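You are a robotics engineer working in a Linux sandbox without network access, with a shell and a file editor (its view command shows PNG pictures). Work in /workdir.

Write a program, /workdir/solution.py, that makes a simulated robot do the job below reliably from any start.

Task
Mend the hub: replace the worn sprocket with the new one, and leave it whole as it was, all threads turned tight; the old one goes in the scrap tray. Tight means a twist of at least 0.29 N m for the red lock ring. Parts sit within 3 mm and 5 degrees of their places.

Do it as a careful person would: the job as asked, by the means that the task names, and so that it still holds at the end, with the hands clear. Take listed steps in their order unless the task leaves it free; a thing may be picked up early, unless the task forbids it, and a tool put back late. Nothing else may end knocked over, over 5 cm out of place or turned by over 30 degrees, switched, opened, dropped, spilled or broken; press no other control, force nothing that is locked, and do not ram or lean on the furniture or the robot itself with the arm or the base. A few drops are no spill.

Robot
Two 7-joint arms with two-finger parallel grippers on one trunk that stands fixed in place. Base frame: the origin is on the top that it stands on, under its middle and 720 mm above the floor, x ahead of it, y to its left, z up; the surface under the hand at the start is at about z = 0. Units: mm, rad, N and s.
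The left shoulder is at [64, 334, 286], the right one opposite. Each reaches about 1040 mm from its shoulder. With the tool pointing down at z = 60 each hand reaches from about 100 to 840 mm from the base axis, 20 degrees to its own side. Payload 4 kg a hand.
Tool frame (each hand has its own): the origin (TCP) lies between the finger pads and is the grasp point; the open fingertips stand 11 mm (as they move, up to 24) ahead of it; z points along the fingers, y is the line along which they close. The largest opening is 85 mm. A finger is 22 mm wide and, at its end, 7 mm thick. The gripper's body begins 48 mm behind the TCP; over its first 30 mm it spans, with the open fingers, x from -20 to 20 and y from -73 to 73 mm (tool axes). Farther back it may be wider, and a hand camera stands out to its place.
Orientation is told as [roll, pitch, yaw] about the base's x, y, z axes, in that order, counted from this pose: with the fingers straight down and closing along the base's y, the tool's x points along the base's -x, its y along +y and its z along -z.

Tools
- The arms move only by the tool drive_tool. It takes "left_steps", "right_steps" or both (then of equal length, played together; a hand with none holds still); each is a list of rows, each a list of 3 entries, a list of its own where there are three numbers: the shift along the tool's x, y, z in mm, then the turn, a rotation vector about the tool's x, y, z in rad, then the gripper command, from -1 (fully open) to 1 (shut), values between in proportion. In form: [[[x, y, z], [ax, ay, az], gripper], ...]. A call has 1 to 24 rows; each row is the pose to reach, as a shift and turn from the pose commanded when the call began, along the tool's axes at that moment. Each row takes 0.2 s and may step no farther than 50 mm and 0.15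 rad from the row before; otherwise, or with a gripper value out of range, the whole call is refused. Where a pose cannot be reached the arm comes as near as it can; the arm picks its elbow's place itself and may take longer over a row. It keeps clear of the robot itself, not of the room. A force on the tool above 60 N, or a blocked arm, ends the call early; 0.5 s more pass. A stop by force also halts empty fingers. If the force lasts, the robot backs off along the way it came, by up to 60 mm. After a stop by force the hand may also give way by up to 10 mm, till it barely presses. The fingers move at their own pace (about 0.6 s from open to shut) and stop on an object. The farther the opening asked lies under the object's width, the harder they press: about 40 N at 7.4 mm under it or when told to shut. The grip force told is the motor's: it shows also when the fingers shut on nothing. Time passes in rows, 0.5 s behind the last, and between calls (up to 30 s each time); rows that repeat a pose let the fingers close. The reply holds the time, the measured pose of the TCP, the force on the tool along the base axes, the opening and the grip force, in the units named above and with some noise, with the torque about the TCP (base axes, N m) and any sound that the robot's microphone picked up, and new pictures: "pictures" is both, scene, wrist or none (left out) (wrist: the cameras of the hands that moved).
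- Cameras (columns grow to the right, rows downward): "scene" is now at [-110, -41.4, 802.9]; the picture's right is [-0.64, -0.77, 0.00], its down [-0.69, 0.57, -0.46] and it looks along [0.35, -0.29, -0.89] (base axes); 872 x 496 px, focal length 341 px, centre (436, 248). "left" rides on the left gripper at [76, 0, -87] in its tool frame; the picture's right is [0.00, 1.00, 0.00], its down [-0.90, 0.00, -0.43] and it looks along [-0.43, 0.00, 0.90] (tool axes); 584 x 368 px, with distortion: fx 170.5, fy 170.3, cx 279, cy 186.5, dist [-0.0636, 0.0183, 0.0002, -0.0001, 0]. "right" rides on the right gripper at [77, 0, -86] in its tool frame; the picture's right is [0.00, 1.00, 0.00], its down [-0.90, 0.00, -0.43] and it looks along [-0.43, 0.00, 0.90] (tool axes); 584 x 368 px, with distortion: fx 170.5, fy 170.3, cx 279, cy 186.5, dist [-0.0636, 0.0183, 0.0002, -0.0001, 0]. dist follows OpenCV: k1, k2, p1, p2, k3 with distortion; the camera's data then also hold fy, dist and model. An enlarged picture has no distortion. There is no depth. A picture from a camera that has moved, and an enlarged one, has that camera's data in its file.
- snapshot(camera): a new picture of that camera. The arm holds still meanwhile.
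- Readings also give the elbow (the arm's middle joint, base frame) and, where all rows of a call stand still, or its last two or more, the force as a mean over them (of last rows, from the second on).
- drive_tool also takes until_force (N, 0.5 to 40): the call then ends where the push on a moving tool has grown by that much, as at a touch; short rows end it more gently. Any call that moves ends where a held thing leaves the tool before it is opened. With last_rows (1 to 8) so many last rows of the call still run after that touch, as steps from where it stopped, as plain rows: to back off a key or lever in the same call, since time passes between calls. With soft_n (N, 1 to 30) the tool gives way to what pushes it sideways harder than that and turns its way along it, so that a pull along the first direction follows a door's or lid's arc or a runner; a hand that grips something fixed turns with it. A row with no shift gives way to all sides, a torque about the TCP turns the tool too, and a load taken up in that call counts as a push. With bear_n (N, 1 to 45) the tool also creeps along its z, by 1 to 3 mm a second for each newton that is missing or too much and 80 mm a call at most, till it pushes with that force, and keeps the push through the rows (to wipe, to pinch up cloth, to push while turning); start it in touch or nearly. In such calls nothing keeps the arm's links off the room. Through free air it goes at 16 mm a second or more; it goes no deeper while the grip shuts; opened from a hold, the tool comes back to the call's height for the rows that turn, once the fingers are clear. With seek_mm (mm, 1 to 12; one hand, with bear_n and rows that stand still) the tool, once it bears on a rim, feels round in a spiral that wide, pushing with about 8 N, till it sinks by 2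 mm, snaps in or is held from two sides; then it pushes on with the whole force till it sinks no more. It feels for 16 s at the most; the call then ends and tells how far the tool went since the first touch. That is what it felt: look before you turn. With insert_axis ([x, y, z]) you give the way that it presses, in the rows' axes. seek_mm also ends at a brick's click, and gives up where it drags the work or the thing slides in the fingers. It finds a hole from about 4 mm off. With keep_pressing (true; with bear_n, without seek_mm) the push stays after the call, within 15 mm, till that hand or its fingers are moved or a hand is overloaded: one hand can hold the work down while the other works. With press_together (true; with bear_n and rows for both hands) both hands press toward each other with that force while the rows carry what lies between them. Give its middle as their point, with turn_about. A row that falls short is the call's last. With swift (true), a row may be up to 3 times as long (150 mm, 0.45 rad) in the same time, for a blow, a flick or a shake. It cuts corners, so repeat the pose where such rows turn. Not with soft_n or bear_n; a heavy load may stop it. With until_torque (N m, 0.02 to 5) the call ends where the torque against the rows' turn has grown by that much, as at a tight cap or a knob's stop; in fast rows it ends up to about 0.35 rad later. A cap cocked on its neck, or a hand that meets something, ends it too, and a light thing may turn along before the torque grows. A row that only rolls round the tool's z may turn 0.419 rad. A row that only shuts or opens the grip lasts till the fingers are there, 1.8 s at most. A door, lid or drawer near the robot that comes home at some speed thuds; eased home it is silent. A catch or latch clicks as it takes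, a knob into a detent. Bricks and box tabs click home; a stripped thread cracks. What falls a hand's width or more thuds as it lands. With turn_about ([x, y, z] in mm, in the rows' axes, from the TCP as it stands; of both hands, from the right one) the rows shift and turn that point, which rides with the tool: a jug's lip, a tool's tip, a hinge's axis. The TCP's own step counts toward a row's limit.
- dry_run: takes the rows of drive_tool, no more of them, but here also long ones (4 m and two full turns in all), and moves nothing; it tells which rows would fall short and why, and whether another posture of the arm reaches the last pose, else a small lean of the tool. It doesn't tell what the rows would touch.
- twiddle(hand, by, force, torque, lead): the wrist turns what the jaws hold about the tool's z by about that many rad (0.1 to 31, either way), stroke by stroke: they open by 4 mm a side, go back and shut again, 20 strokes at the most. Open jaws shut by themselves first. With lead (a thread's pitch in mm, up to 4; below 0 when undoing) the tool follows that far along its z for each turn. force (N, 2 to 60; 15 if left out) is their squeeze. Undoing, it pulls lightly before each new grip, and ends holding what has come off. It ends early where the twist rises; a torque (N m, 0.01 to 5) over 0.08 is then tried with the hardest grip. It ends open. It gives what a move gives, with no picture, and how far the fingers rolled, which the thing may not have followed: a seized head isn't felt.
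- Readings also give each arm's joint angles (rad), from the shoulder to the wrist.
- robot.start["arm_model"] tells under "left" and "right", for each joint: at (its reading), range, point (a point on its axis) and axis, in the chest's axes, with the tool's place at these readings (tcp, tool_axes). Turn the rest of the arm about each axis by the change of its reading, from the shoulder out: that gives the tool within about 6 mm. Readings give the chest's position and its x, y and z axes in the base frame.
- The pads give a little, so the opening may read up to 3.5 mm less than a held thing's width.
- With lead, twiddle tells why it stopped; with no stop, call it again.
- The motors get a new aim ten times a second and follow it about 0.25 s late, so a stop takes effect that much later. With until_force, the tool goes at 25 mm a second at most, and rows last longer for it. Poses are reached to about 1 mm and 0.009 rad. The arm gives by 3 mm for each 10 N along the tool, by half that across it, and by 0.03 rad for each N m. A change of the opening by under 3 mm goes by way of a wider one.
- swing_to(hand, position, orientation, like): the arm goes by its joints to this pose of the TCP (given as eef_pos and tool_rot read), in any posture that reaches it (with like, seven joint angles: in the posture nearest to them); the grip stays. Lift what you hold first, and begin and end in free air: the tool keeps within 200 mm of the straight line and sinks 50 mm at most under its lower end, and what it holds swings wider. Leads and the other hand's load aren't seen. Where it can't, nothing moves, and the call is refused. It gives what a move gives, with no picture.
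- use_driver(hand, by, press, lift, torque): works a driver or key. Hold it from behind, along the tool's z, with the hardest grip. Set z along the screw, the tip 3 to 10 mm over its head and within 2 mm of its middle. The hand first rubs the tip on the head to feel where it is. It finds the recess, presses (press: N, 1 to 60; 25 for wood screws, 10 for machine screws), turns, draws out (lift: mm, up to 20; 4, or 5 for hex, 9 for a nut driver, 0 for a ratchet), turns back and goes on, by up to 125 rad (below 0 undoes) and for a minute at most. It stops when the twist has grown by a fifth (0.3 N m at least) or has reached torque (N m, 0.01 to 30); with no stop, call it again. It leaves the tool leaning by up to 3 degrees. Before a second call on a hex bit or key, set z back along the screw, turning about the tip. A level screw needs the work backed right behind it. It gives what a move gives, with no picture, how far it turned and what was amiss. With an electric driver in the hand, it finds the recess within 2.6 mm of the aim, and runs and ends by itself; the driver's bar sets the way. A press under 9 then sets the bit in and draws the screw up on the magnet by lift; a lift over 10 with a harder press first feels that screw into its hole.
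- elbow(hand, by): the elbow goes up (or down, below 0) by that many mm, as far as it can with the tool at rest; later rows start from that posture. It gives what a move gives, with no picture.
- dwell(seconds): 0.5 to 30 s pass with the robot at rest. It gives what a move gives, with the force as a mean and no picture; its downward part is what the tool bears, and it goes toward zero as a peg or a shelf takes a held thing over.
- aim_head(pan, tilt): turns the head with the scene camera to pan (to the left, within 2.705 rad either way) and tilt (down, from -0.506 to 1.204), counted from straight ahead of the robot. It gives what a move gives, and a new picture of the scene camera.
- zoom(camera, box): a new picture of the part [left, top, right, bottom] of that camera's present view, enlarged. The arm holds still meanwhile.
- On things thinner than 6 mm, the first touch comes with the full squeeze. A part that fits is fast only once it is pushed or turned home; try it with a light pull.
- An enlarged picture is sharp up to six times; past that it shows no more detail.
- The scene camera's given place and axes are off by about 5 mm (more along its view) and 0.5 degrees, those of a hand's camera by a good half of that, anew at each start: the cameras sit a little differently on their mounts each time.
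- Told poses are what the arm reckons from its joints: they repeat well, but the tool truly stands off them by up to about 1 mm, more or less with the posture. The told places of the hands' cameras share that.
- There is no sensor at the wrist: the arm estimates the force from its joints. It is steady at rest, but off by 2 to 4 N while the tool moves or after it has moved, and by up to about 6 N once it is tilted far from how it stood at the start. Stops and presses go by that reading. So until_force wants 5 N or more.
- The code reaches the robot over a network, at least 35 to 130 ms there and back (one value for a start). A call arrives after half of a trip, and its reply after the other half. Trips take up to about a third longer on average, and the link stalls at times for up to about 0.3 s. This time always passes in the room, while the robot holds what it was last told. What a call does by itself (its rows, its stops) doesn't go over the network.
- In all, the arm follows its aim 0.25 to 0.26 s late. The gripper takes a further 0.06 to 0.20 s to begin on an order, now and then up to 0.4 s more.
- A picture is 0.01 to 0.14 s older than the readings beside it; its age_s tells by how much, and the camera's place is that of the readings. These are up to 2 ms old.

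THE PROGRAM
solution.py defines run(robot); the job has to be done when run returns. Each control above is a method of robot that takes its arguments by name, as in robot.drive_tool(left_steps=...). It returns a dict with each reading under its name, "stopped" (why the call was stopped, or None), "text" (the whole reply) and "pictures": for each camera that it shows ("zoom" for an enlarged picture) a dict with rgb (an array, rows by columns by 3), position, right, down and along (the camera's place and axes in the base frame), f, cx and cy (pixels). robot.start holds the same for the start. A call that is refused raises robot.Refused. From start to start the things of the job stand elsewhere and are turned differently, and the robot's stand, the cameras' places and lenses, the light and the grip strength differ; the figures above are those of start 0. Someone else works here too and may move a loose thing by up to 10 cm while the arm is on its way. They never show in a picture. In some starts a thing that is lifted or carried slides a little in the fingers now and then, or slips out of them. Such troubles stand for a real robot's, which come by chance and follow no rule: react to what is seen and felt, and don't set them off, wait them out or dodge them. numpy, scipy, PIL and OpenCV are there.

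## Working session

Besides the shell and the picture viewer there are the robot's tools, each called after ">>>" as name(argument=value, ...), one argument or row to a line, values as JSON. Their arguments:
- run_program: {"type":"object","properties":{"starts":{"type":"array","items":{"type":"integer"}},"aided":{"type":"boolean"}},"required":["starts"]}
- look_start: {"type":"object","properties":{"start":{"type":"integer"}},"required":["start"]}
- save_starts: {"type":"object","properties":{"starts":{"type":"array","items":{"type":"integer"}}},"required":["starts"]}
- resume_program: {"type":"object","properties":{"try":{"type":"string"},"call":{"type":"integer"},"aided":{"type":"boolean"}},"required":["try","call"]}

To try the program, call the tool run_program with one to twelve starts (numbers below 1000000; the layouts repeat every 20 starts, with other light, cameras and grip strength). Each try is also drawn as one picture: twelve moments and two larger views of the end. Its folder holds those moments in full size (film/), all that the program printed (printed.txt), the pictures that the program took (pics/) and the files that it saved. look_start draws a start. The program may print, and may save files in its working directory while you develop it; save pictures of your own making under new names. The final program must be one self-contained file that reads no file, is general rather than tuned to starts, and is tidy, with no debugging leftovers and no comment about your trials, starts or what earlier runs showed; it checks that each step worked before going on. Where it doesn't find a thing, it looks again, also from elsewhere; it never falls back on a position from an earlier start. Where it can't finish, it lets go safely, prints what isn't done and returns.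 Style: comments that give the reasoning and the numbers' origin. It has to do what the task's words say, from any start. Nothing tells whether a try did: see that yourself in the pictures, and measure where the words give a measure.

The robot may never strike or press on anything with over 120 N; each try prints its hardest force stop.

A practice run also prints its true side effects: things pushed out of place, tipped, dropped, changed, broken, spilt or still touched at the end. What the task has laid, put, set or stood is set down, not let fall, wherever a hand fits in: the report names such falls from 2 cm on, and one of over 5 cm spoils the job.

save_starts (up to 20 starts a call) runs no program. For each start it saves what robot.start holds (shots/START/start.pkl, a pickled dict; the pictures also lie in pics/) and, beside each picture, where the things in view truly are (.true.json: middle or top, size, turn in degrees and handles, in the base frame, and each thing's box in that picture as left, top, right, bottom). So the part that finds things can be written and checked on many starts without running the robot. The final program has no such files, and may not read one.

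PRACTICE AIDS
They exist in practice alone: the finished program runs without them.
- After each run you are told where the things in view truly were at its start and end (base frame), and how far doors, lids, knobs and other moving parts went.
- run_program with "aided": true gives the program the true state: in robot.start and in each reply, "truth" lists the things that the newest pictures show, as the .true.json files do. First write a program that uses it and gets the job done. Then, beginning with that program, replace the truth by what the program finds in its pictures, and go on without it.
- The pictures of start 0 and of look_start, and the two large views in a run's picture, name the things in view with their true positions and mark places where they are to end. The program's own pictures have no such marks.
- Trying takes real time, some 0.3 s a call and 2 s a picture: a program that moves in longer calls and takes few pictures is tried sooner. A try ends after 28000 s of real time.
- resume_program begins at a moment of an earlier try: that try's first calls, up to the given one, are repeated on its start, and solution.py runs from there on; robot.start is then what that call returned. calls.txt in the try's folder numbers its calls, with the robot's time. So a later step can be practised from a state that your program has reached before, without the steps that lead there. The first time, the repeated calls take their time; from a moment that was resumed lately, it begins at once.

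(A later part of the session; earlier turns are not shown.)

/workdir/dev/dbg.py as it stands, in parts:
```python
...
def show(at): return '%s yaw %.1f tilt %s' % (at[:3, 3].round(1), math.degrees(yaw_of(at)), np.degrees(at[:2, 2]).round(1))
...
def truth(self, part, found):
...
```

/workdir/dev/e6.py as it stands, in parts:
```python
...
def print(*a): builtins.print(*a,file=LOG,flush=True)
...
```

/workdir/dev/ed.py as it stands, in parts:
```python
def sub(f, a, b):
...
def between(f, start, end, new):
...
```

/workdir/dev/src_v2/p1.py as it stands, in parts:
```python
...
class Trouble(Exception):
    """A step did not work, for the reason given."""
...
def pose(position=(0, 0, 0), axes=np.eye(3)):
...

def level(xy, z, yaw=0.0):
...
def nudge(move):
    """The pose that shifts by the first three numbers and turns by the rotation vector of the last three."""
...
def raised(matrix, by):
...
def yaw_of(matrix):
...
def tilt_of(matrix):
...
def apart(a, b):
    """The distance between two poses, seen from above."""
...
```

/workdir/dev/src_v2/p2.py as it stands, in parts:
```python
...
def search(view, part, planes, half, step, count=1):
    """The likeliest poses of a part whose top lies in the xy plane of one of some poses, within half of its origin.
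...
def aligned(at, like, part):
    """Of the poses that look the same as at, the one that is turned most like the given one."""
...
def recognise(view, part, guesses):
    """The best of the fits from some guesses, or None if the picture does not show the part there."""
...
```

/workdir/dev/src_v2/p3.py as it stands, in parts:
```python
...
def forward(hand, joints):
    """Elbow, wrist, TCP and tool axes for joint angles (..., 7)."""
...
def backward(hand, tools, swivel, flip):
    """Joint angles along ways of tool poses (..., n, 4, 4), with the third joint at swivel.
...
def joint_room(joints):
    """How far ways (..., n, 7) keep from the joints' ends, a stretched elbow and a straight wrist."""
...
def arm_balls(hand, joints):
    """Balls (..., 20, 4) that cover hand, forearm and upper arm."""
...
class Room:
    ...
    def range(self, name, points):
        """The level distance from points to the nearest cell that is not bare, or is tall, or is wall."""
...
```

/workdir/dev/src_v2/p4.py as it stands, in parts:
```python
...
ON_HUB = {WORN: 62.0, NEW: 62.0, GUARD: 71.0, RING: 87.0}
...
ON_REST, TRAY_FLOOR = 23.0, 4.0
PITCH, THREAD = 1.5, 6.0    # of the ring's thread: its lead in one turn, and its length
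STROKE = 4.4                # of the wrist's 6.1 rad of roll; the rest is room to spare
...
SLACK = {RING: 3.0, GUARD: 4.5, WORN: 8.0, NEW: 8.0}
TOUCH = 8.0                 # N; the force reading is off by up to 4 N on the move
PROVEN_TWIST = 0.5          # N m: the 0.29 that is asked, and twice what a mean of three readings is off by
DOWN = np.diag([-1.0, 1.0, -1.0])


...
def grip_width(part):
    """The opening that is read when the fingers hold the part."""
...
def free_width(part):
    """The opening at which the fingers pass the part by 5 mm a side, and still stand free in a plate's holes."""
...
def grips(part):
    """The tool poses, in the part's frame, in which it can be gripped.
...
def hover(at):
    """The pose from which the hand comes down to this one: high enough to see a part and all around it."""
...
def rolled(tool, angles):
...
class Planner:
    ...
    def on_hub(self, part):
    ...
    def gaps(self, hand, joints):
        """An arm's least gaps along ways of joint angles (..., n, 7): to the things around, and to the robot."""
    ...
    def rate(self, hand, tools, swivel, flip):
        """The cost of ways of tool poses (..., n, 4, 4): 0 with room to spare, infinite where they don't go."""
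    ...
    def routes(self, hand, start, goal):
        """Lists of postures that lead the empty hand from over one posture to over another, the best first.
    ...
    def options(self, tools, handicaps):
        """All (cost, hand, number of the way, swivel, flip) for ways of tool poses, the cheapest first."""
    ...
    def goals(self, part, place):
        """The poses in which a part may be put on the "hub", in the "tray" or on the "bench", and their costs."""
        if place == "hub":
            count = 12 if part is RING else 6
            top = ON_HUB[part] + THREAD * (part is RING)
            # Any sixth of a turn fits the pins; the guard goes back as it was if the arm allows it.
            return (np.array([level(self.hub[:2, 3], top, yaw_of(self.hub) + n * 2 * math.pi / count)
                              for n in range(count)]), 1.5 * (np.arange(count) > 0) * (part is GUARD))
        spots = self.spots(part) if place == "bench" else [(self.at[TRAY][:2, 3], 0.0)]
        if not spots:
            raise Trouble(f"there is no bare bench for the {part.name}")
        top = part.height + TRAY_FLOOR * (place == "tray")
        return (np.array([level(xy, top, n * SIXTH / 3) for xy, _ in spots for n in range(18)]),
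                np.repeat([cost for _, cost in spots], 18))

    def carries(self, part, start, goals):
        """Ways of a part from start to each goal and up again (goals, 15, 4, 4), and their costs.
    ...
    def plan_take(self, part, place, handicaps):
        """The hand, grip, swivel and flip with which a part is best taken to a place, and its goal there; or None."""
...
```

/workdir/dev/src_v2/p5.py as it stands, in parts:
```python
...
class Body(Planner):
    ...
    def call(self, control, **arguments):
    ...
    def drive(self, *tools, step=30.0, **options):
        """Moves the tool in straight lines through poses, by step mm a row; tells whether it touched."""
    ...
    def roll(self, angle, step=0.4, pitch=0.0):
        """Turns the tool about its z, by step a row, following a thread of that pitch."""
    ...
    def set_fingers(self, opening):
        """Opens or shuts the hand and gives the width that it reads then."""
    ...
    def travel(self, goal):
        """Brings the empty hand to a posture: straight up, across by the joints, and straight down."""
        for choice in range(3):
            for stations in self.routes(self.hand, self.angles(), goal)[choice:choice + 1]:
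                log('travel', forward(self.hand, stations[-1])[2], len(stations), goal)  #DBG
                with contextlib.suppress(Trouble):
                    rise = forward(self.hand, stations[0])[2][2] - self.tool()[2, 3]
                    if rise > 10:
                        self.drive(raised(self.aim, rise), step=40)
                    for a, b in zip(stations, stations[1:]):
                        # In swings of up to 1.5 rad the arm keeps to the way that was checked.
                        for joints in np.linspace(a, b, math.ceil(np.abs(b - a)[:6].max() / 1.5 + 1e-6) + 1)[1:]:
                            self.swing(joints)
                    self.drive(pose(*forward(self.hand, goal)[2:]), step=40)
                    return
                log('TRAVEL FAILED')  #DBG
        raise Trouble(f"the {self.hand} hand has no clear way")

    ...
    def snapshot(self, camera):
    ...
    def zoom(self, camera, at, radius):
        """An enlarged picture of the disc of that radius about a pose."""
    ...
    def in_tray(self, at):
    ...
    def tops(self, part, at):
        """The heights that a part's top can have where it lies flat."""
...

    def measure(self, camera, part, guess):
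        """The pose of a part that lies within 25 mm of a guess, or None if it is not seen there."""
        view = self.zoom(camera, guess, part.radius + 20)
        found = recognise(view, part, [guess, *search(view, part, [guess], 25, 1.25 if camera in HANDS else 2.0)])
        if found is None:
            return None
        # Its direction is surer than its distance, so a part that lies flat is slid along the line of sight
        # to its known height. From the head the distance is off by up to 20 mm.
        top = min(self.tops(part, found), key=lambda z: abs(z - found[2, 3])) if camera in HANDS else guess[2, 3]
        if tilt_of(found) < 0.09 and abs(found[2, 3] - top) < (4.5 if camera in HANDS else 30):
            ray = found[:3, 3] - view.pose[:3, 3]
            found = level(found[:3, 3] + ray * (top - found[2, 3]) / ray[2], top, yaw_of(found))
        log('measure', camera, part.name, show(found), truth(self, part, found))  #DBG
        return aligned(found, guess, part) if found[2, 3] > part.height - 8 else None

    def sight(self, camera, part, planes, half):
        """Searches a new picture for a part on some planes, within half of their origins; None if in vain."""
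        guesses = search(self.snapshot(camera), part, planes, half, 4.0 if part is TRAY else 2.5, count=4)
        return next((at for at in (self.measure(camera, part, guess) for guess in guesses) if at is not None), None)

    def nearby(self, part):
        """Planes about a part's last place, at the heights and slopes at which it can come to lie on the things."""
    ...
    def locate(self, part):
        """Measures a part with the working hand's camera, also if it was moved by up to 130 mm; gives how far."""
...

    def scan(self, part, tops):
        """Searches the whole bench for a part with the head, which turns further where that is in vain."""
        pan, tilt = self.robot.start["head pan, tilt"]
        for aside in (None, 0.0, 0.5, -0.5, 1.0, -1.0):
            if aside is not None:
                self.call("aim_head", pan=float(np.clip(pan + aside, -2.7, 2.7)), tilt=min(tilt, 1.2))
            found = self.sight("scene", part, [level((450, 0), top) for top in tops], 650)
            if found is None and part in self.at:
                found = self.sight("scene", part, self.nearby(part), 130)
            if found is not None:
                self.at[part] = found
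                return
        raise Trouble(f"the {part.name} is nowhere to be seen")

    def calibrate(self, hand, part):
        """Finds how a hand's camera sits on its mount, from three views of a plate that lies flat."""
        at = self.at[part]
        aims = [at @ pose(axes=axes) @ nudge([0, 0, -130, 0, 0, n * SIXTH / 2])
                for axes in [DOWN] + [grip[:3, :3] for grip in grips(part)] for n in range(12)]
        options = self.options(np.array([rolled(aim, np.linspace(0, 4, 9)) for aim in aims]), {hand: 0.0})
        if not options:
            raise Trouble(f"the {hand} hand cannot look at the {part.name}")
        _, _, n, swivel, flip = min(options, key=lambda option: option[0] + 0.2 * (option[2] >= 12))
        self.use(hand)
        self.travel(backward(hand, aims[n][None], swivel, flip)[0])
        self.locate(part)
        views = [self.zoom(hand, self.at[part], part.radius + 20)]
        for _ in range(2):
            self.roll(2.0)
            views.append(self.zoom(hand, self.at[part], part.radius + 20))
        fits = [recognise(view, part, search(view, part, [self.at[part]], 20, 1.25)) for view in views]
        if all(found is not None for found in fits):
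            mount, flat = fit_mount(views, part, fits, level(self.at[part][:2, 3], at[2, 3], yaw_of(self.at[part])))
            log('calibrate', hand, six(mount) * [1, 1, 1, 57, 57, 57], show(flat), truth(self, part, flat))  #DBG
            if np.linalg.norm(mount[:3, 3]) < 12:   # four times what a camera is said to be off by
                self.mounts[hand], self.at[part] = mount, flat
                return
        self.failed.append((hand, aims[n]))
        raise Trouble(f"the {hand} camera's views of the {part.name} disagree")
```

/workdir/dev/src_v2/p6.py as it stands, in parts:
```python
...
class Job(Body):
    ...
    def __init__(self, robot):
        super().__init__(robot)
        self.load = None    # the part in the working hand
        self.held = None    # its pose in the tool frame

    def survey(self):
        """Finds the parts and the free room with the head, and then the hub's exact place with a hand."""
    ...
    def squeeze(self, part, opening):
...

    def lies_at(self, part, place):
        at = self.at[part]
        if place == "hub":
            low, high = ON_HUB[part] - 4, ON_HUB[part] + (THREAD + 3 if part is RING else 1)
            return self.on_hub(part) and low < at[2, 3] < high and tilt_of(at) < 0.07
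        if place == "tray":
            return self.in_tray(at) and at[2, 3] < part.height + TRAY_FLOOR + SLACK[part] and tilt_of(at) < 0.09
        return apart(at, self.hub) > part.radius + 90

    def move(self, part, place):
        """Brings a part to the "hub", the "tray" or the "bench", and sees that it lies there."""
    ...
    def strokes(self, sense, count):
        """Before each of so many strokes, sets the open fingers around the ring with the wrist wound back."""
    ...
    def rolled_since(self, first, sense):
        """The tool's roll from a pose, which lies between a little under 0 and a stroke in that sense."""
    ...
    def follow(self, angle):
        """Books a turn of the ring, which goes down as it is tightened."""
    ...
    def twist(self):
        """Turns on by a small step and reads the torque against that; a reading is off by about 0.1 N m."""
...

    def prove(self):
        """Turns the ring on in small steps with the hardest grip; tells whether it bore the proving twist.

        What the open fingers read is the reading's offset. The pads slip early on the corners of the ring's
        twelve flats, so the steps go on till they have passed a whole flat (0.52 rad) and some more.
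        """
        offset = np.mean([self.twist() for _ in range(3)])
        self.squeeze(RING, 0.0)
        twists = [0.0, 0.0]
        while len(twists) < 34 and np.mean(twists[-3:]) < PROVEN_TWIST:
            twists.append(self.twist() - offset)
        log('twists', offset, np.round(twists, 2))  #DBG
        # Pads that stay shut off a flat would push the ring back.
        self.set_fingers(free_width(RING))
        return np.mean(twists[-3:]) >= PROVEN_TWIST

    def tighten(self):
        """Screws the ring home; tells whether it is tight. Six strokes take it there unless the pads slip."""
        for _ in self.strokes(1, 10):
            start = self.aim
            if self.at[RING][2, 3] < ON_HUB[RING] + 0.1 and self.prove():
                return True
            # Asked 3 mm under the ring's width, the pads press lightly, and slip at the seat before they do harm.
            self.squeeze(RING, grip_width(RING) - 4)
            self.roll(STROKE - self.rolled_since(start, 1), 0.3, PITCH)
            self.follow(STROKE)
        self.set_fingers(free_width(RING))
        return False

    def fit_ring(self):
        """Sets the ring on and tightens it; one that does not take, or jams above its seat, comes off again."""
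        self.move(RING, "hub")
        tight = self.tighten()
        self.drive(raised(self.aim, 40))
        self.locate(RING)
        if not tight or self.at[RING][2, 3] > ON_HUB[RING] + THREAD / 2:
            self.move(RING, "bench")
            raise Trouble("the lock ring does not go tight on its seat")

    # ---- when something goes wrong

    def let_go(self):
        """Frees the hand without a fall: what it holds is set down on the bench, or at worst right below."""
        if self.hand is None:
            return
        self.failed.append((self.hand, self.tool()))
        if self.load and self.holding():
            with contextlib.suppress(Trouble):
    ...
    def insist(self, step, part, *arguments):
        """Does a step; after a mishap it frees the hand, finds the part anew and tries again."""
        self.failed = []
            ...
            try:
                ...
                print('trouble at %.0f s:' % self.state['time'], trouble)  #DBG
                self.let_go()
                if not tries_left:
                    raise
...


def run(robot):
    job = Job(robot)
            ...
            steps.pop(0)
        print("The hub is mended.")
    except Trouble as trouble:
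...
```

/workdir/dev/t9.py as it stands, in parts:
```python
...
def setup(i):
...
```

```bash
cd /workdir/runs; for d in 013_*; do echo == $d; python3 - $d <<'E'
import sys,re
o=[];last=None
for l in open(sys.argv[1]+'/log.txt'):
    if l.startswith('X '):
        p=l.split(); tag=p[1]
        if tag!=last: o.append('\n'+tag+':'); last=tag
        o.append('%s%s'%(p[3],('@'+str(round(float(p[11])))) if len(p)>11 else ''))
print(' '.join(o))
E
done | cut -c1-420
```

```text
== 013_start40

shut: -0.03@0 
back: -0.05@1 0.26 0.05 0.12@5 0.07 -0.06 -0.15@9 -0.08 -0.08 0.12@13 
loose: 0.25@70 
light: -0.05@-13 
open: 0.00@-13 -0.02 -0.02 -0.02 -0.02 -0.04 
shut: -0.05@-13 
fwd: -0.01@-13 0.61@-14 0.91@-14 0.83@-15 0.85@-16 1.04@-17 1.04@-18 1.03@-19 1.24@-20 1.15@-21 0.96@-22 1.22@-22 1.21@-22 1.02@-22 1.00@-22 0.91@-22 0.93@-22 0.85@-22 0.75@-23 0.68@-23 0.71@-23 0.55@-23 0.55@-23 0.50@-23 0.41@-23 0.38@-23 0.19@-23 0.11@-23 0.47@-23 0.67@-23 0.99@-23 1.00@-23 1.19@-23 1.21@-23 1.06@-23 0.91@-24 
open: -0.02@-24 
shut: -0.06@-24 
back: -0.07@-24 -0.40@-24 -0.30@-24 -0.16@-24 -0.04@-24 -0.13@-23 -0.98@-23 -1.27@-23 -1.41@-23 -1.20@-22 -1.26@-22 -1.19@-22 -1.08@-22 -1.16@-22 -0.92@-21 -0.99@-21 
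open: 0.00@-21
== 013_start41

shut: 0.21@0 
back: -0.17@1 -0.18 -0.11 -0.22@5 -0.14 -0.09 -0.20@9 -0.06 0.05 -0.13@13 
loose: -0.14@70 
light: 0.16@-8 
open: 0.08@-8 0.06 0.10 0.13 0.10 0.10 
shut: 0.01@-8 
fwd: 0.16@-8 0.48@-10 0.66@-10 0.75@-11 0.59@-11 0.58@-11 0.63@-12 0.55@-12 0.52@-12 0.56@-12 0.50@-12 0.42@-12 0.24@-12 0.23@-12 0.24@-12 0.31@-12 0.12@-12 0.13@-12 -0.04@-12 -0.10@-12 0.19@-12 0.45@-12 0.72@-12 0.81@-13 0.81@-14 0.72@-14 0.66@-14 0.66@-14 0.53@-14 0.61@-14 0.49@-14 0.37@-14 0.41@-14 0.44@-15 0.24@-15 0.33@-15 
open: -0.10@-15 
shut: -0.07@-15 
back: -0.48@-15 -0.41@-15 -0.51@-14 -0.41@-14 -0.43@-14 -0.28@-14 -0.38@-14 -0.28@-14 -0.09@-14 0.02@-14 0.01@-14 0.32@-14 -0.35@-14 -0.70@-14 -0.66@-14 -0.63@-14 
open: -0.06@-14
== 013_start42

shut: -0.06@0 
back: -0.24@1 -0.08 -0.14 0.01@5 -0.07 -0.01 -0.03@9 -0.13 -0.06 -0.12@13 
loose: -0.12@70 
light: -0.07@-9 
open: -0.16@-9 -0.17 -0.17 -0.16 -0.17 -0.19 
shut: -0.02@-9 
fwd: 0.52@-10 0.24@-11 0.66@-12 0.66@-12 0.66@-12 0.41@-12 0.45@-12 0.34@-12 0.48@-12 0.33@-12 0.28@-12 0.21@-12 0.15@-13 0.17@-13 0.26@-13 0.08@-13 0.11@-13 0.10@-13 -0.04@-13 -0.11@-13 -0.02@-13 0.31@-13 0.61@-13 0.74@-13 0.88@-14 0.71@-15 0.55@-15 0.36@-15 0.28@-15 0.30@-15 0.35@-15 0.27@-15 0.38@-15 0.18@-15 0.24@-15 0.23@-15 
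open: -0.14@-15 
shut: 0.08@-15 
back: -0.59@-15 -0.59@-15 -0.48@-15 -0.51@-15 -0.45@-15 -0.44@-15 -0.35@-15 -0.32@-15 -0.18@-15 -0.19@-15 -0.13@-15 -0.45@-15 -0.66@-15 -0.87@-15 -0.68@-15 -0.81@-15 
open: -0.05@-15
== 013_start43

shut: 0.09@0 
back: -0.12@1 -0.22 -0.15 0.04@5 -0.02 0.04 -0.05@9 0.01 0.05 0.02@13 
loose: -0.04@71 
light: 0.19@-10 
open: -0.12@-10 -0.16 -0.13 -0.16 -0.19 -0.17 
shut: -0.52@-10 
fwd: 0.28@-10 0.79@-12 0.55@-13 0.97@-14 0.77@-15 0.83@-15 0.75@-15 0.61@-15 0.48@-15 0.48@-15 0.37@-15 0.36@-15 0.30@-15 0.23@-15 0.42@-15 0.44@-15 0.26@-15 0.14@-15 0.10@-15 0.08@-15 -0.20@-15 0.05@-15 0.06@-15 0.28@-15 0.71@-15 0.88@-15 1.00@-16 0.68@-16 0.72@-16 0.72@-16 0.64@-16 0.50@-16 0.57@-16 0.59@-16 0.56@-16 0.29@-16 
open: -0.01@-16 
shut: 0.03@-16 
back: -0.37@-16 -0.40@-16 -0.38@-16 -0.34@-16 -0.42@-16 -0.37@-16 -0.12@-16 -0.13@-16 -0.16@-16 0.20@-16 0.18@-16 -0.34@-16 -0.82@-16 -0.84@-16 -0.69@-16 -0.79@-16 
open: 0.01@-16
== 013_start44

shut: -0.14@0 
back: -0.10@1 0.01 0.05 0.20@5 0.07 0.07 0.14@9 0.06 0.13 0.16@13 
loose: -0.09@70 
light: 0.33@-8 
open: 0.20@-8 0.21 0.20 0.20 0.20 0.20 
shut: 0.21@-8 
fwd: 0.50@-9 0.84@-10 0.85@-11 0.91@-12 0.94@-12 0.91@-13 0.84@-13 0.72@-13 0.63@-13 0.55@-13 0.53@-13 0.38@-13 0.34@-13 0.38@-13 0.40@-13 0.28@-13 0.30@-13 0.25@-13 0.04@-13 0.12@-13 0.10@-13 0.55@-13 0.75@-13 0.98@-13 1.05@-14 1.14@-15 1.09@-16 1.00@-16 0.94@-16 0.93@-16 0.85@-16 0.78@-16 0.69@-16 0.63@-16 0.58@-16 0.51@-16 
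open: 0.06@-16 
shut: 0.08@-16 
back: -0.41@-16 -0.34@-16 -0.25@-16 -0.13@-16 -0.21@-16 -0.21@-16 -0.11@-16 -0.09@-16 0.11@-16 0.09@-16 0.02@-16 -0.29@-16 -0.57@-16 -0.65@-16 -0.42@-16 -0.67@-15 
open: 0.04@-15
== 013_start45

shut: 0.11@0 
back: 0.09@1 -0.12 0.18 0.07@5 -0.01 0.01 0.06@9 0.00 -0.01 0.09@14 
loose: 0.05@70 
light: -0.05@-11 
open: 0.01@-11 0.00 0.01 0.01 0.02 0.02 
shut: 0.11@-11 
fwd: 0.71@-11 0.85@-12 0.86@-12 0.88@-14 0.67@-14 0.71@-14 0.56@-14 0.57@-14 0.58@-14 0.61@-14 0.56@-14 0.48@-14 0.48@-14 0.44@-14 0.34@-14 0.40@-15 0.34@-15 0.33@-15 0.27@-15 0.25@-15 0.14@-15 0.16@-15 0.27@-15 0.66@-15 0.88@-15 0.81@-15 0.77@-15 0.74@-15 0.63@-15 0.65@-15 0.63@-15 0.60@-15 0.58@-15 0.51@-15 0.52@-15 0.44@-15 
open: 0.03@-15 
shut: 0.00@-15 
back: -0.29@-15 -0.41@-15 -0.29@-15 -0.27@-15 -0.21@-15 -0.28@-15 -0.27@-15 -0.24@-15 -0.13@-15 -0.13@-15 -0.20@-15 -0.31@-15 -0.66@-15 -0.78@-15 -0.75@-15 -0.70@-15 
open: 0.02@-15
== 013_start46

shut: 0.31@0 
back: -0.15@1 0.03 0.01 0.04@5 0.02 0.24 0.02@9 -0.02 -0.09 0.21@13 
loose: 0.03@70 
light: 0.25@-8 
open: 0.08@-8 0.07 0.11 0.08 0.06 0.05 
shut: 0.10@-8 
fwd: 0.41@-9 0.38@-10 0.26@-11 0.95@-12 0.93@-12 0.57@-12 0.74@-12 0.66@-12 0.82@-12 0.72@-12 0.56@-12 0.43@-12 0.56@-12 0.49@-12 0.42@-12 0.39@-12 0.32@-12 0.12@-12 0.07@-12 0.11@-12 0.17@-12 0.55@-12 0.53@-12 0.69@-13 0.87@-14 0.85@-15 0.73@-15 0.81@-15 0.60@-15 0.59@-15 0.46@-15 0.66@-15 0.70@-15 0.50@-15 0.44@-15 0.55@-15 
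open: 0.15@-15 
shut: -0.10@-15 
back: -0.44@-15 -0.43@-15 -0.27@-15 -0.11@-15 -0.02@-15 -0.06@-15 -0.11@-15 -0.15@-15 -0.04@-15 0.16@-15 0.05@-15 -0.13@-15 -0.38@-15 -0.86@-15 -0.53@-15 -0.47@-15 
open: 0.15@-15
== 013_start47

shut: 0.11@0 
back: -0.01@1 0.06 -0.03 0.01@5 0.00 -0.04 0.04@9 0.18 0.03 0.06@13 
loose: -0.23@70 
light: -0.01@-14 
open: 0.02@-14 0.01 0.01 0.02 0.02 0.01 
shut: -0.10@-14 
fwd: 0.27@-14 0.79@-14 0.90@-14 1.04@-15 1.12@-16 0.64@-17 1.16@-18 1.24@-19 1.14@-21 1.23@-22 1.15@-22 1.32@-22 1.18@-22 1.10@-22 1.06@-22 0.74@-23 0.89@-23 0.83@-23 0.76@-23 0.70@-23 0.69@-23 0.68@-23 0.61@-23 0.27@-23 0.28@-23 0.16@-23 0.03@-23 -0.57@-23 0.31@-23 0.76@-23 0.97@-23 1.26@-23 1.20@-23 1.14@-23 0.98@-23 1.00@-23 
open: 0.06@-24 
shut: 0.04@-24 
back: -0.10@-24 -0.24@-24 -0.24@-23 -0.17@-23 -0.12@-23 -0.52@-23 -0.26@-23 -0.99@-23 -1.18@-23 -1.10@-23 -0.87@-23 -1.02@-23 -1.03@-23 -1.01@-23 -1.02@-23 -0.90@-22 
open: -0.10@-22
== 013_start48

shut: 0.04@0 
back: -0.29@1 -0.22 -0.14 -0.12@5 -0.15 -0.06 0.01@9 -0.08 -0.12 -0.13@13 
loose: -0.13@70 
light: 0.36@-9 
open: 0.04@-9 0.01 0.02 0.02 0.01 0.01 
shut: 0.21@-9 
fwd: 0.59@-9 0.38@-11 0.61@-12 0.82@-12 0.78@-12 0.48@-12 0.55@-12 0.46@-13 0.47@-13 0.60@-13 0.54@-13 0.26@-13 0.35@-13 0.38@-13 0.39@-13 0.21@-13 0.19@-13 0.13@-13 0.01@-13 0.01@-13 0.01@-13 0.08@-13 0.56@-13 0.78@-13 0.84@-14 0.97@-15 0.68@-15 0.71@-15 0.68@-16 0.57@-16 0.60@-16 0.57@-16 0.62@-16 0.57@-16 0.45@-16 0.30@-16 
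open: -0.08@-16 
shut: 0.11@-16 
back: -0.60@-16 -0.48@-16 -0.52@-16 -0.54@-16 -0.50@-16 -0.51@-16 -0.38@-16 -0.23@-16 -0.18@-16 -0.21@-16 -0.20@-16 -0.49@-16 -0.75@-16 -0.85@-15 -0.82@-15 -0.93@-15 
open: 0.03@-15
== 013_start49

shut: 0.28@0 
back: 0.01@1 0.02 0.08 0.18@5 0.07 0.18 0.06@10 0.15 0.19 0.16@14 
loose: 0.09@71 
light: 0.15@-11 
open: 0.13@-11 0.12 0.12 0.13 0.12 0.10 
shut: -0.35@-11 
fwd: 0.82@-11 0.54@-12 0.56@-14 0.46@-15 0.80@-16 0.53@-17 0.80@-18 1.21@-19 1.16@-19 1.11@-19 0.99@-19 0.94@-19 0.90@-19 0.83@-19 0.78@-19 0.74@-19 0.76@-19 0.74@-19 0.59@-19 0.53@-19 0.45@-19 0.35@-19 0.28@-19 0.19@-20 0.05@-20 -0.17@-20 0.25@-20 0.97@-20 1.08@-20 1.02@-20 1.05@-20 1.00@-20 0.74@-20 0.84@-20 0.74@-20 0.70@-20 
open: 0.02@-20 
shut: 0.38@-20 
back: -0.40@-20 -0.45@-20 -0.33@-20 -0.25@-20 -0.21@-20 -0.05@-20 0.04@-20 0.01@-20 -0.44@-20 -0.70@-20 -1.02@-20 -0.78@-20 -0.77@-20 -0.38@-20 -0.63@-20 -0.68@-20 
open: 0.18@-20
== 013_start52

shut: 0.08@0 
back: -0.11@1 -0.31 -0.13 -0.09@5 -0.01 -0.02 -0.05@9 0.09 -0.16 -0.11@13 
loose: -0.19@70 
light: 0.10@-9 
open: -0.09@-9 -0.08 -0.08 -0.08 -0.09 -0.11 
shut: 0.30@-9 
fwd: -0.07@-10 0.59@-11 0.72@-13 0.42@-14 0.87@-15 0.76@-16 0.92@-16 0.88@-16 0.58@-16 0.65@-16 0.65@-17 0.62@-17 0.56@-17 0.57@-17 0.47@-17 0.32@-17 0.32@-17 0.19@-17 0.13@-17 0.10@-17 -0.04@-17 -0.03@-17 -0.11@-17 0.09@-17 0.41@-17 0.71@-17 0.86@-17 0.97@-18 0.91@-18 0.69@-18 0.71@-19 0.75@-19 0.61@-19 0.63@-19 0.62@-19 0.49@-19 
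open: -0.17@-19 
shut: 0.16@-19 
back: -0.39@-19 -0.59@-19 -0.36@-19 -0.32@-19 -0.25@-19 -0.31@-19 -0.09@-19 -0.02@-19 -0.30@-19 -0.64@-19 -0.80@-19 -0.95@-19 -1.17@-18 -0.96@-16 -1.04@-16 -1.00@-16 
open: -0.10@-16
== 013_start56

shut: 0.03@0 
back: -0.29@1 -0.07 0.01 -0.04@5 -0.02 -0.04 -0.19@9 -0.13 -0.20 -0.18@13 
loose: -0.15@70 
light: -0.13@-13 
open: -0.04@-13 -0.07 -0.10 -0.08 -0.07 -0.10 
shut: -0.30@-13 
fwd: 0.22@-13 0.69@-13 0.94@-13 0.86@-14 1.02@-16 1.01@-17 0.69@-18 0.62@-19 0.78@-20 1.21@-21 1.13@-21 1.09@-21 0.85@-21 0.89@-21 0.94@-21 0.70@-21 0.78@-21 0.44@-21 0.68@-21 0.67@-21 0.45@-21 0.35@-21 0.37@-21 0.31@-21 0.32@-21 0.04@-21 0.03@-21 0.12@-21 0.59@-21 0.92@-21 1.25@-22 1.06@-22 1.13@-22 1.13@-22 0.86@-22 1.00@-22 
open: 0.04@-22 
shut: 0.04@-22 
back: -0.44@-22 -0.38@-22 -0.21@-22 -0.20@-22 -0.23@-22 -0.24@-22 -0.45@-22 -0.75@-22 -0.62@-22 -1.24@-21 -1.03@-21 -0.67@-21 -1.05@-21 -1.05@-21 -1.03@-21 -0.94@-20 
open: -0.18@-20
```

```bash
cd /workdir; cat > solution.py <<'E'
import numpy as np
def run(robot):
    s = robot.start
    hand = min(('left', 'right'), key=lambda h: s[h + '_eef_pos'][2])
    def yaw():
        r = robot.snapshot(camera=hand)
        return [t['yaw'] for t in r.get('truth', []) if 'ring' in t['name']]
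    g = 1 - 2 * 66 / 85
    print(s[hand + '_gripper_width'], yaw())
    robot.drive_tool(**{hand + '_steps': [[[0, 0, -20], [0, 0, 0], g], [[0, 0, -40], [0, 0, 0], g]]}); print(yaw())
    robot.dwell(seconds=20); print(yaw())
E
```

```text
(no output)
```

>>> resume_program(
  try="020_start225",
  call=258,
  aided=true,
)

```text
start 225: the program ran to its end; ended at 503 s after 5 calls; force stops 0; side effects: none; picture: runs/023_start225/film.png
truly, at the start (base frame, mm): new sprocket middle [374.0, 547.0, 21.0], turned -156.0 degrees; black chain guard middle [290.0, 347.0, 67.0], turned -135.0 degrees; red lock ring middle [290.0, 347.0, 79.0], turned -135.0 degrees; worn sprocket middle [290.0, 347.0, 60.0], turned -135.0 degrees; scrap tray top [148.0, 163.0, 4.0], turned -135.0 degrees; sprocket rest middle [374.0, 547.0, 10.0], turned -156.0 degrees; leaflet middle [539.0, 255.0, 133.0], turned -134.0 degrees; scrap tray middle [148.0, 163.0, 13.0], turned -135.0 degrees
truly, at the end (base frame, mm): new sprocket middle [290.0, 347.0, 60.0], turned 165.0 degrees; black chain guard middle [290.0, 347.0, 67.0], turned -135.0 degrees; red lock ring middle [290.0, 347.0, 79.0], turned -109.0 degrees; worn sprocket middle [149.0, 161.0, 6.0], turned -100.0 degrees; scrap tray top [148.0, 163.0, 4.0], turned -135.0 degrees; sprocket rest middle [374.0, 547.0, 10.0], turned -156.0 degrees; leaflet middle [539.0, 255.0, 133.0], turned -134.0 degrees; scrap tray middle [148.0, 163.0, 13.0], turned -135.0 degrees
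66.4 [-109.0]
[-109.0]
[-109.0]
```

```bash
cd /workdir/dev; cat > /tmp/e.py <<'E'
from ed import *
sub('src/p4.py','''PROVEN_TWIST = 0.5          # N m: the 0.29 that is asked, and twice what a mean of three readings is off by
''','''PROVEN_TWIST = 0.5          # N m: the 0.29 that is asked, and twice what a mean of three readings is off by
FIRM_TWIST = 0.65           # N m: sought for good measure; about what the pads can bear at a weak grip
''')
between('src/p6.py','    def prove(self):','    # ---- when something','''    def prove(self):
        """Turns the ring on in small steps with the hardest grip, and notes the greatest twist that it bore.

        What the open fingers read is the reading's offset. The pads slip early on the corners of the ring's
        twelve flats, so the steps go on till they have passed a whole flat (0.52 rad) and some more.
        """
        offset = np.mean([self.twist() for _ in range(4)])
        self.squeeze(RING, 0.0)
        twists = [0.0, 0.0]
        while len(twists) < 34 and self.borne < FIRM_TWIST:
            twists.append(self.twist() - offset)
            self.borne = max(self.borne, np.mean(twists[-3:]))
        log('twists', offset, np.round(twists, 2))  #DBG

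    def tighten(self):
        """Screws the ring home and ends open. Six strokes take it there unless the pads slip."""
        self.borne = 0.0
        for _ in self.strokes(1, 10):
            start = self.aim
            if self.at[RING][2, 3] < ON_HUB[RING] + 0.1:
                self.prove()
                if self.borne >= PROVEN_TWIST:
                    break
                self.set_fingers(free_width(RING))
            # Asked 4 mm under the ring's width, the pads press lightly, and slip at the seat before they do harm.
            self.squeeze(RING, grip_width(RING) - 4)
            self.roll(STROKE - self.rolled_since(start, 1), 0.3, PITCH)
            self.follow(STROKE)
        self.set_fingers(free_width(RING))

    def fit_ring(self):
        """Sets the ring on and tightens it; one that does not take, or jams above its seat, comes off again."""
        self.move(RING, "hub")
        self.tighten()
        self.drive(raised(self.aim, 40))
        self.locate(RING)
        if self.borne < PROVEN_TWIST or self.at[RING][2, 3] > ON_HUB[RING] + THREAD / 2:
            self.move(RING, "bench")
            raise Trouble("the lock ring does not go tight on its seat")

''')
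sub('src/p6.py','''        self.held = None    # its pose in the tool frame
''','''        self.held = None    # its pose in the tool frame
        self.borne = 0.0    # the greatest twist that the ring has borne since it was set on
''')
sub('src/p6.py','''print("The hub is mended.")''','''print(f"The hub is mended; its lock ring bore a twist of {job.borne:.2f} N m.")''')
sub('src/p6.py','''        if place == "hub":
            low, high = ON_HUB[part] - 4, ON_HUB[part] + (THREAD + 3 if part is RING else 1)
            return self.on_hub(part) and low < at[2, 3] < high and tilt_of(at) < 0.07
        if place == "tray":
            return self.in_tray(at) and at[2, 3] < part.height + TRAY_FLOOR + SLACK[part] and tilt_of(at) < 0.09
        return apart(at, self.hub) > part.radius + 90
''','''        if tilt_of(at) > FLAT:
            return False
        if place == "hub":
            low, high = ON_HUB[part] - 4, ON_HUB[part] + (THREAD + 3 if part is RING else 1)
            return self.on_hub(part) and low < at[2, 3] < high
        if place == "tray":
            return self.in_tray(at) and at[2, 3] < part.height + TRAY_FLOOR + SLACK[part]
        # A part that slipped may have come to lie in the tray, on another part or under the hub's rim.
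        return not self.in_tray(at) and at[2, 3] < part.height + 5 and apart(at, self.hub) > part.radius + 90
''')
sub('src/p6.py','''    def lies_at(self, part, place):
''','''    def lies_at(self, part, place):
        """Tells whether a part, as last seen, lies flat at its place on the "hub", in the "tray" or on the "bench"."""
''')
sub('src/p4.py','''TOUCH = 8.0 ''','''FLAT = 0.087                # the 5 degrees that a part may be off; its tilt is measured to about 2
TOUCH = 8.0 ''')
between('src/p5.py','    def measure(self','    def sight(self','''    def measure(self, camera, part, guess):
        """The pose of a part that lies within 25 mm of a guess, or None if it is not seen there."""
        view, close = self.zoom(camera, guess, part.radius + 20), camera == self.hand
        found = recognise(view, part, [guess, *search(view, part, [guess], 25, 1.25 if close else 2.0)])
        if found is None:
            return None
        # Its direction is surer than its distance, so a part that lies flat is slid along the line of sight
        # to its known height. From afar the distance is off by up to 20 mm.
        top = min(self.tops(part, found), key=lambda z: abs(z - found[2, 3])) if close else guess[2, 3]
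        if tilt_of(found) < FLAT and abs(found[2, 3] - top) < (4.5 if close else 30):
            ray = found[:3, 3] - view.pose[:3, 3]
            found = level(found[:3, 3] + ray * (top - found[2, 3]) / ray[2], top, yaw_of(found))
        log('measure', camera, part.name, show(found), truth(self, part, found))  #DBG
        return aligned(found, guess, part) if found[2, 3] > part.height - 8 else None

''')
between('src/p5.py','    def scan(self','    def calibrate(self','''    def scan(self, part, tops):
        """Searches the whole bench for a part: with the head, from the resting hands, with the head turned aside."""
        pan, tilt = self.robot.start["head pan, tilt"]
        looks = [(camera, None) for camera in ("scene", *HANDS)] + [("scene", by) for by in (0, 0.5, -0.5, 1, -1)]
        for camera, aside in looks:
            if aside is not None:
                self.call("aim_head", pan=float(np.clip(pan + aside, -2.7, 2.7)), tilt=min(tilt, 1.2))
            found = self.sight(camera, part, [level((450, 0), top) for top in tops], 650)
            if found is None and part in self.at:
                found = self.sight(camera, part, self.nearby(part), 130)
            if found is not None:
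                self.at[part] = found
                return
        raise Trouble(f"the {part.name} is nowhere to be seen")

''')
sub('src/p6.py','''                self.let_go()
                if not tries_left:''','''                with contextlib.suppress(Trouble):
                    self.let_go()
                if not tries_left:''')
E
PYTHONPATH=. python3 /tmp/e.py; grep -n "def strokes" -A28 src/p6.py | head -5
cat > t20.py <<'E'
# planning in layouts that were not seen: the scene shifted against the robot, and mirrored
from t9 import *
import itertools
def variant(i,d,mirror):
    P=setup(i); d=np.r_[d,0.]; T=pose(d); P.room.cells=P.room.cells+d
    P.at={k:T@v for k,v in P.at.items()}; P.hub=P.at[GUARD]
    if mirror:
        M=np.diag([1,-1,1,1.]); P.at={k:M@v@M for k,v in P.at.items()}; P.hub=P.at[GUARD]
        P.room.cells=(P.room.cells*[1,-1,1])[:,::-1]; P.room.ranges={k:v[:,::-1] for k,v in P.room.ranges.items()}
        old=dict(P.joints)
        for h in HANDS:
            o=HANDS[h=='left']; t=forward(o,old[o])[2]*[1,-1,1]
            P.joints[h]=backward(h,pose(t,DOWN)[None],0.0,1)[0]
    fixed=np.vstack([MAST_BALLS,*COLUMN_BALLS.values()])
    ok=min(gap(np.array([[*P.at[k][:2,3],z,r]]),fixed)[0] for k,z,r in ((GUARD,60,82),(NEW,20,73),(TRAY,20,100)))>-5 and P.room.gap(np.vstack([fixed]+[arm_balls(h,P.joints[h]) for h in HANDS])).min()>-25
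    return P if ok else None
def job(P):
    hc={h:0 for h in HANDS}; out=[]
    o=P.options(np.array([rolled(P.at[RING]@g,np.linspace(0,-STROKE,9)) for g in grips(RING)]),hc)
    if not o: return 'NOSTROKE'
    out.append('%s%.1f'%(o[0][1][0],o[0][0])); hc={h:0.7*(h!=o[0][1]) for h in HANDS}
    k=P.plan_take(GUARD,'bench',hc)
    if not k: return out[0]+' NOGUARD'
    P.kept=k[-1]
    for part,place in((RING,'bench'),(GUARD,'bench'),(WORN,'tray'),(NEW,'hub'),(GUARD,'hub'),(RING,'hub')):
        if part is RING and place=='bench':   # the grip is the one in which the last stroke ends
            _,hand,n,sw,fl=o[0]; grip=grips(RING)[n]@nudge([0,0,0,0,0,-STROKE]); g,gc=P.goals(RING,'bench'); w,wc=P.carries(RING,P.at[RING],g)
            c=gc+wc+np.min([P.rate(hand,(w@grip)[:,2:],s*sw,fl) for s in (1,.5,0)],0)
            if c.min()==np.inf: return ' '.join(out)+' NORINGSPOT'
            P.at[RING]=g[c.argmin()]; out.append('%.1f'%c.min()); continue
        for again in range(3):
            plan=P.plan_take(part,place,hc)
            if plan: break
            plan=P.plan_take(part,'bench',hc) if place!='bench' else None
            if not plan or again==2: return ' '.join(out)+' FAIL '+part.name
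            P.at[part]=plan[-1]; out.append('via')
        hand,grip,sw,fl,goal=plan
        r=P.routes(hand,P.joints[hand],backward(hand,hover(P.at[part]@grip)[None],sw,fl)[0])
        out.append(hand[0].upper()+'!'*(not r)); P.at[part]=goal; hc={h:0.3*(h!=hand) for h in HANDS}
    return ' '.join(out)
if __name__=='__main__':
  for i in map(int,sys.argv[1:]):
    for d in itertools.product((-100,-50,0,50,100),repeat=2):
        P=variant(i,d,(d[0]+d[1])%100==50)
        if P: print(i,d,P.hub[:2,3].round(),job(P),flush=True)
E
(python3 t20.py 25 22 24 > /tmp/o1.txt 2>&1 &  python3 t20.py 26 27 23 > /tmp/o2.txt 2>&1; wait); cat /tmp/o1.txt /tmp/o2.txt | wc -l; cat /tmp/o1.txt /tmp/o2.txt | grep "NO\|FAIL\|via\|!\|Error"
```

```text
208:    def strokes(self, sense, count):
209-        """Before each of so many strokes, sets the open fingers around the ring with the wrist wound back."""
210-        hand, first, swivel, flip = self.plan_strokes(sense)
211-        self.prepare(hand, RING)
212-        self.reach(hand, first, swivel, flip)
126
25 (-100, 0) [200. 358.] r2.3 4.3 L via via FAIL worn sprocket
25 (-50, 0) [ 250. -358.] l1.5 NORINGSPOT
25 (0, -50) [ 300. -308.] l0.1 NORINGSPOT
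22 (-50, -100) [165. 242.] r2.2 1.8 R via R R R R
22 (-50, -50) [ 165. -192.] l0.7 1.5 L via L L L L
26 (50, -100) [650. -45.] r0.0 0.5 R R FAIL new sprocket
26 (50, -50) [650.  95.] l0.0 0.5 L L FAIL new sprocket
26 (100, -100) [700.  45.] l0.2 1.0 L L FAIL new sprocket
26 (100, -50) [700. -95.] r0.0 1.1 R R FAIL new sprocket
26 (100, 0) [700. 145.] l0.0 0.8 L L FAIL new sprocket
26 (100, 50) [ 700. -195.] r0.0 0.9 R R FAIL new sprocket
26 (100, 100) [700. 245.] l0.0 0.6 L L FAIL new sprocket
23 (-100, 50) [ 120. -102.] l0.3 1.3 L via R R L L
23 (-100, 100) [120. 152.] r0.3 1.2 R via L R R R
```

```bash
cd /workdir/dev; grep "^25" /tmp/o1.txt; cat > t21.py <<'E'
from t20 import *
for d in ((0,-50),(-50,0)):
    P=variant(25,d,True); hc={h:0 for h in HANDS}
    o=P.options(np.array([rolled(P.at[RING]@g,np.linspace(0,-STROKE,9)) for g in grips(RING)]),hc); print(o[:3],[x for x in o if x[1]=='right'][:1])
    P.kept=P.plan_take(GUARD,'bench',{h:0.7*(h!=o[0][1]) for h in HANDS})[-1]; print('kept',P.kept[:3,3])
    _,hand,n,sw,fl=o[0]; grip=grips(RING)[n]@nudge([0,0,0,0,0,-STROKE]); g,gc=P.goals(RING,'bench'); w,wc=P.carries(RING,P.at[RING],g)
    for k in range(0,len(g),18):
        q=backward(hand,(w@grip)[k:k+18,2:],sw,fl); jr=joint_room(q); th,rb=P.gaps(hand,q); b=np.argmax(jr)
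        print(g[k][:2,3],wc[k:k+18].min().round(2),jr.max().round(2),th.max().round(),rb.max().round(),end=' | ')
    print()
E
python3 t21.py
```

```text
25 (-100, 0) [200. 358.] r2.3 4.3 L via via FAIL worn sprocket
25 (-50, 0) [ 250. -358.] l1.5 NORINGSPOT
25 (0, -100) [300. 258.] r0.1 2.6 L L L L R
25 (0, -50) [ 300. -308.] l0.1 NORINGSPOT
25 (0, 0) [300. 358.] l0.7 1.6 L R L L L
25 (50, -100) [ 350. -258.] l0.1 2.9 R R R R L
25 (50, -50) [350. 308.] l0.3 1.4 L L L L L
25 (50, 0) [ 350. -358.] r0.2 1.5 R L R R R
25 (50, 50) [350. 408.] l0.2 1.4 L R L L L
25 (50, 100) [ 350. -458.] r0.1 1.5 R R R R R
25 (100, -100) [400. 258.] r0.1 1.5 L L L L R
25 (100, -50) [ 400. -308.] r0.0 1.5 R R R R R
25 (100, 0) [400. 358.] l0.1 1.4 L L L L L
25 (100, 50) [ 400. -408.] r0.0 1.5 R R R R R
25 (100, 100) [400. 458.] l0.1 1.7 L L L L L
[(np.float64(0.11343891586843559), 'left', 1, 0.0, 1), (np.float64(0.14087075923594067), 'left', 0, 0.0, 1), (np.float64(0.154385253547543), 'left', 2, 0.0, 1)] [(np.float64(0.6601217472580029), 'right', 3, 0.0, 1)]
kept [ 600. -610.    9.]
[340.  30.] inf 0.38 -23.0 91.0 | [ -60. -190.] 0.3 0.51 74.0 -30.0 | [400.  70.] inf 0.42 -47.0 95.0 | [300.  90.] 0.26 0.23 -13.0 95.0 | [ -80. -110.] 0.02 0.49 67.0 -56.0 | [ -80. -270.] inf 0.47 74.0 -82.0 | [360. 130.] inf 0.27 -25.0 100.0 | [240. 130.] 0.01 0.06 7.0 98.0 | [ 500. -390.] 0.02 -0.3 -15.0 57.0 | [460. 110.] inf 0.48 -47.0 100.0 | [-140. -190.] 0.64 0.53 75.0 -68.0 | [560.  70.] inf 0.53 -47.0 99.0 | [300. 170.] 0.26 0.11 -9.0 102.0 | [420. 170.] inf 0.35 -37.0 104.0 | [180. 170.] 0.01 -0.12 18.0 95.0 | [-160. -110.] 0.02 0.56 67.0 -65.0 | [520. 150.] inf 0.57 -47.0 104.0 | [ 540. -450.] 0.01 -0.3 -15.0 52.0 | [240. 210.] 0.01 -0.09 5.0 105.0 | [360. 210.] inf 0.19 -23.0 107.0 | [ 500. -770.]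 0.01 -0.3 -88.0 32.0 | [100. 190.] 0.01 -0.31 33.0 34.0 | [300. 250.] 0.15 0.02 -13.0 109.0 | [ 440. -670.] 0.01 -0.3 -79.0 32.0 | 
[(np.float64(1.463982884404206), 'left', 0, 0.0, 1), (np.float64(1.463982884404206), 'left', 1, 0.0, 1), (np.float64(1.463982884404206), 'left', 2, 0.0, 1)] []
kept [ 550. -660.    9.]
[290. -20.] inf 0.33 -23.0 40.0 | [-110. -240.] inf 0.23 74.0 -92.0 | [350.  20.] inf 0.34 -47.0 43.0 | [250.  40.] 0.26 0.24 -20.0 45.0 | [-130. -160.] inf 0.3 67.0 -65.0 | [-130. -320.] inf 0.15 81.0 -107.0 | [310.  80.] inf 0.26 -25.0 48.0 | [190.  80.] 0.01 0.09 -1.0 49.0 | [ 450. -440.] 0.02 -0.3 -26.0 8.0 | [410.  60.] inf 0.36 -47.0 46.0 | [-190. -240.] inf 0.25 81.0 -103.0 | [510.  20.] inf 0.3 -47.0 43.0 | [250. 120.] 0.26 0.09 -17.0 52.0 | [370. 120.] inf 0.3 -37.0 52.0 | [130. 120.] 0.01 -0.07 11.0 51.0 | [-210. -160.] inf 0.32 74.0 -86.0 | [470. 100.] inf 0.37 -47.0 50.0 | [ 490. -500.] 0.01 -0.3 -35.0 9.0 | [190. 160.] 0.01 -0.1 -3.0 56.0 | [310. 160.] inf 0.14 -30.0 55.0 | [ 450. -820.] 0.01 -0.3 -90.0 7.0 | [ 50. 140.] inf -0.15 27.0 1.0 | [250. 200.] 0.15 -0.05 -20.0 59.0 | [ 390. -720.] 0.01 -0.3 -89.0 6.0 | 
```

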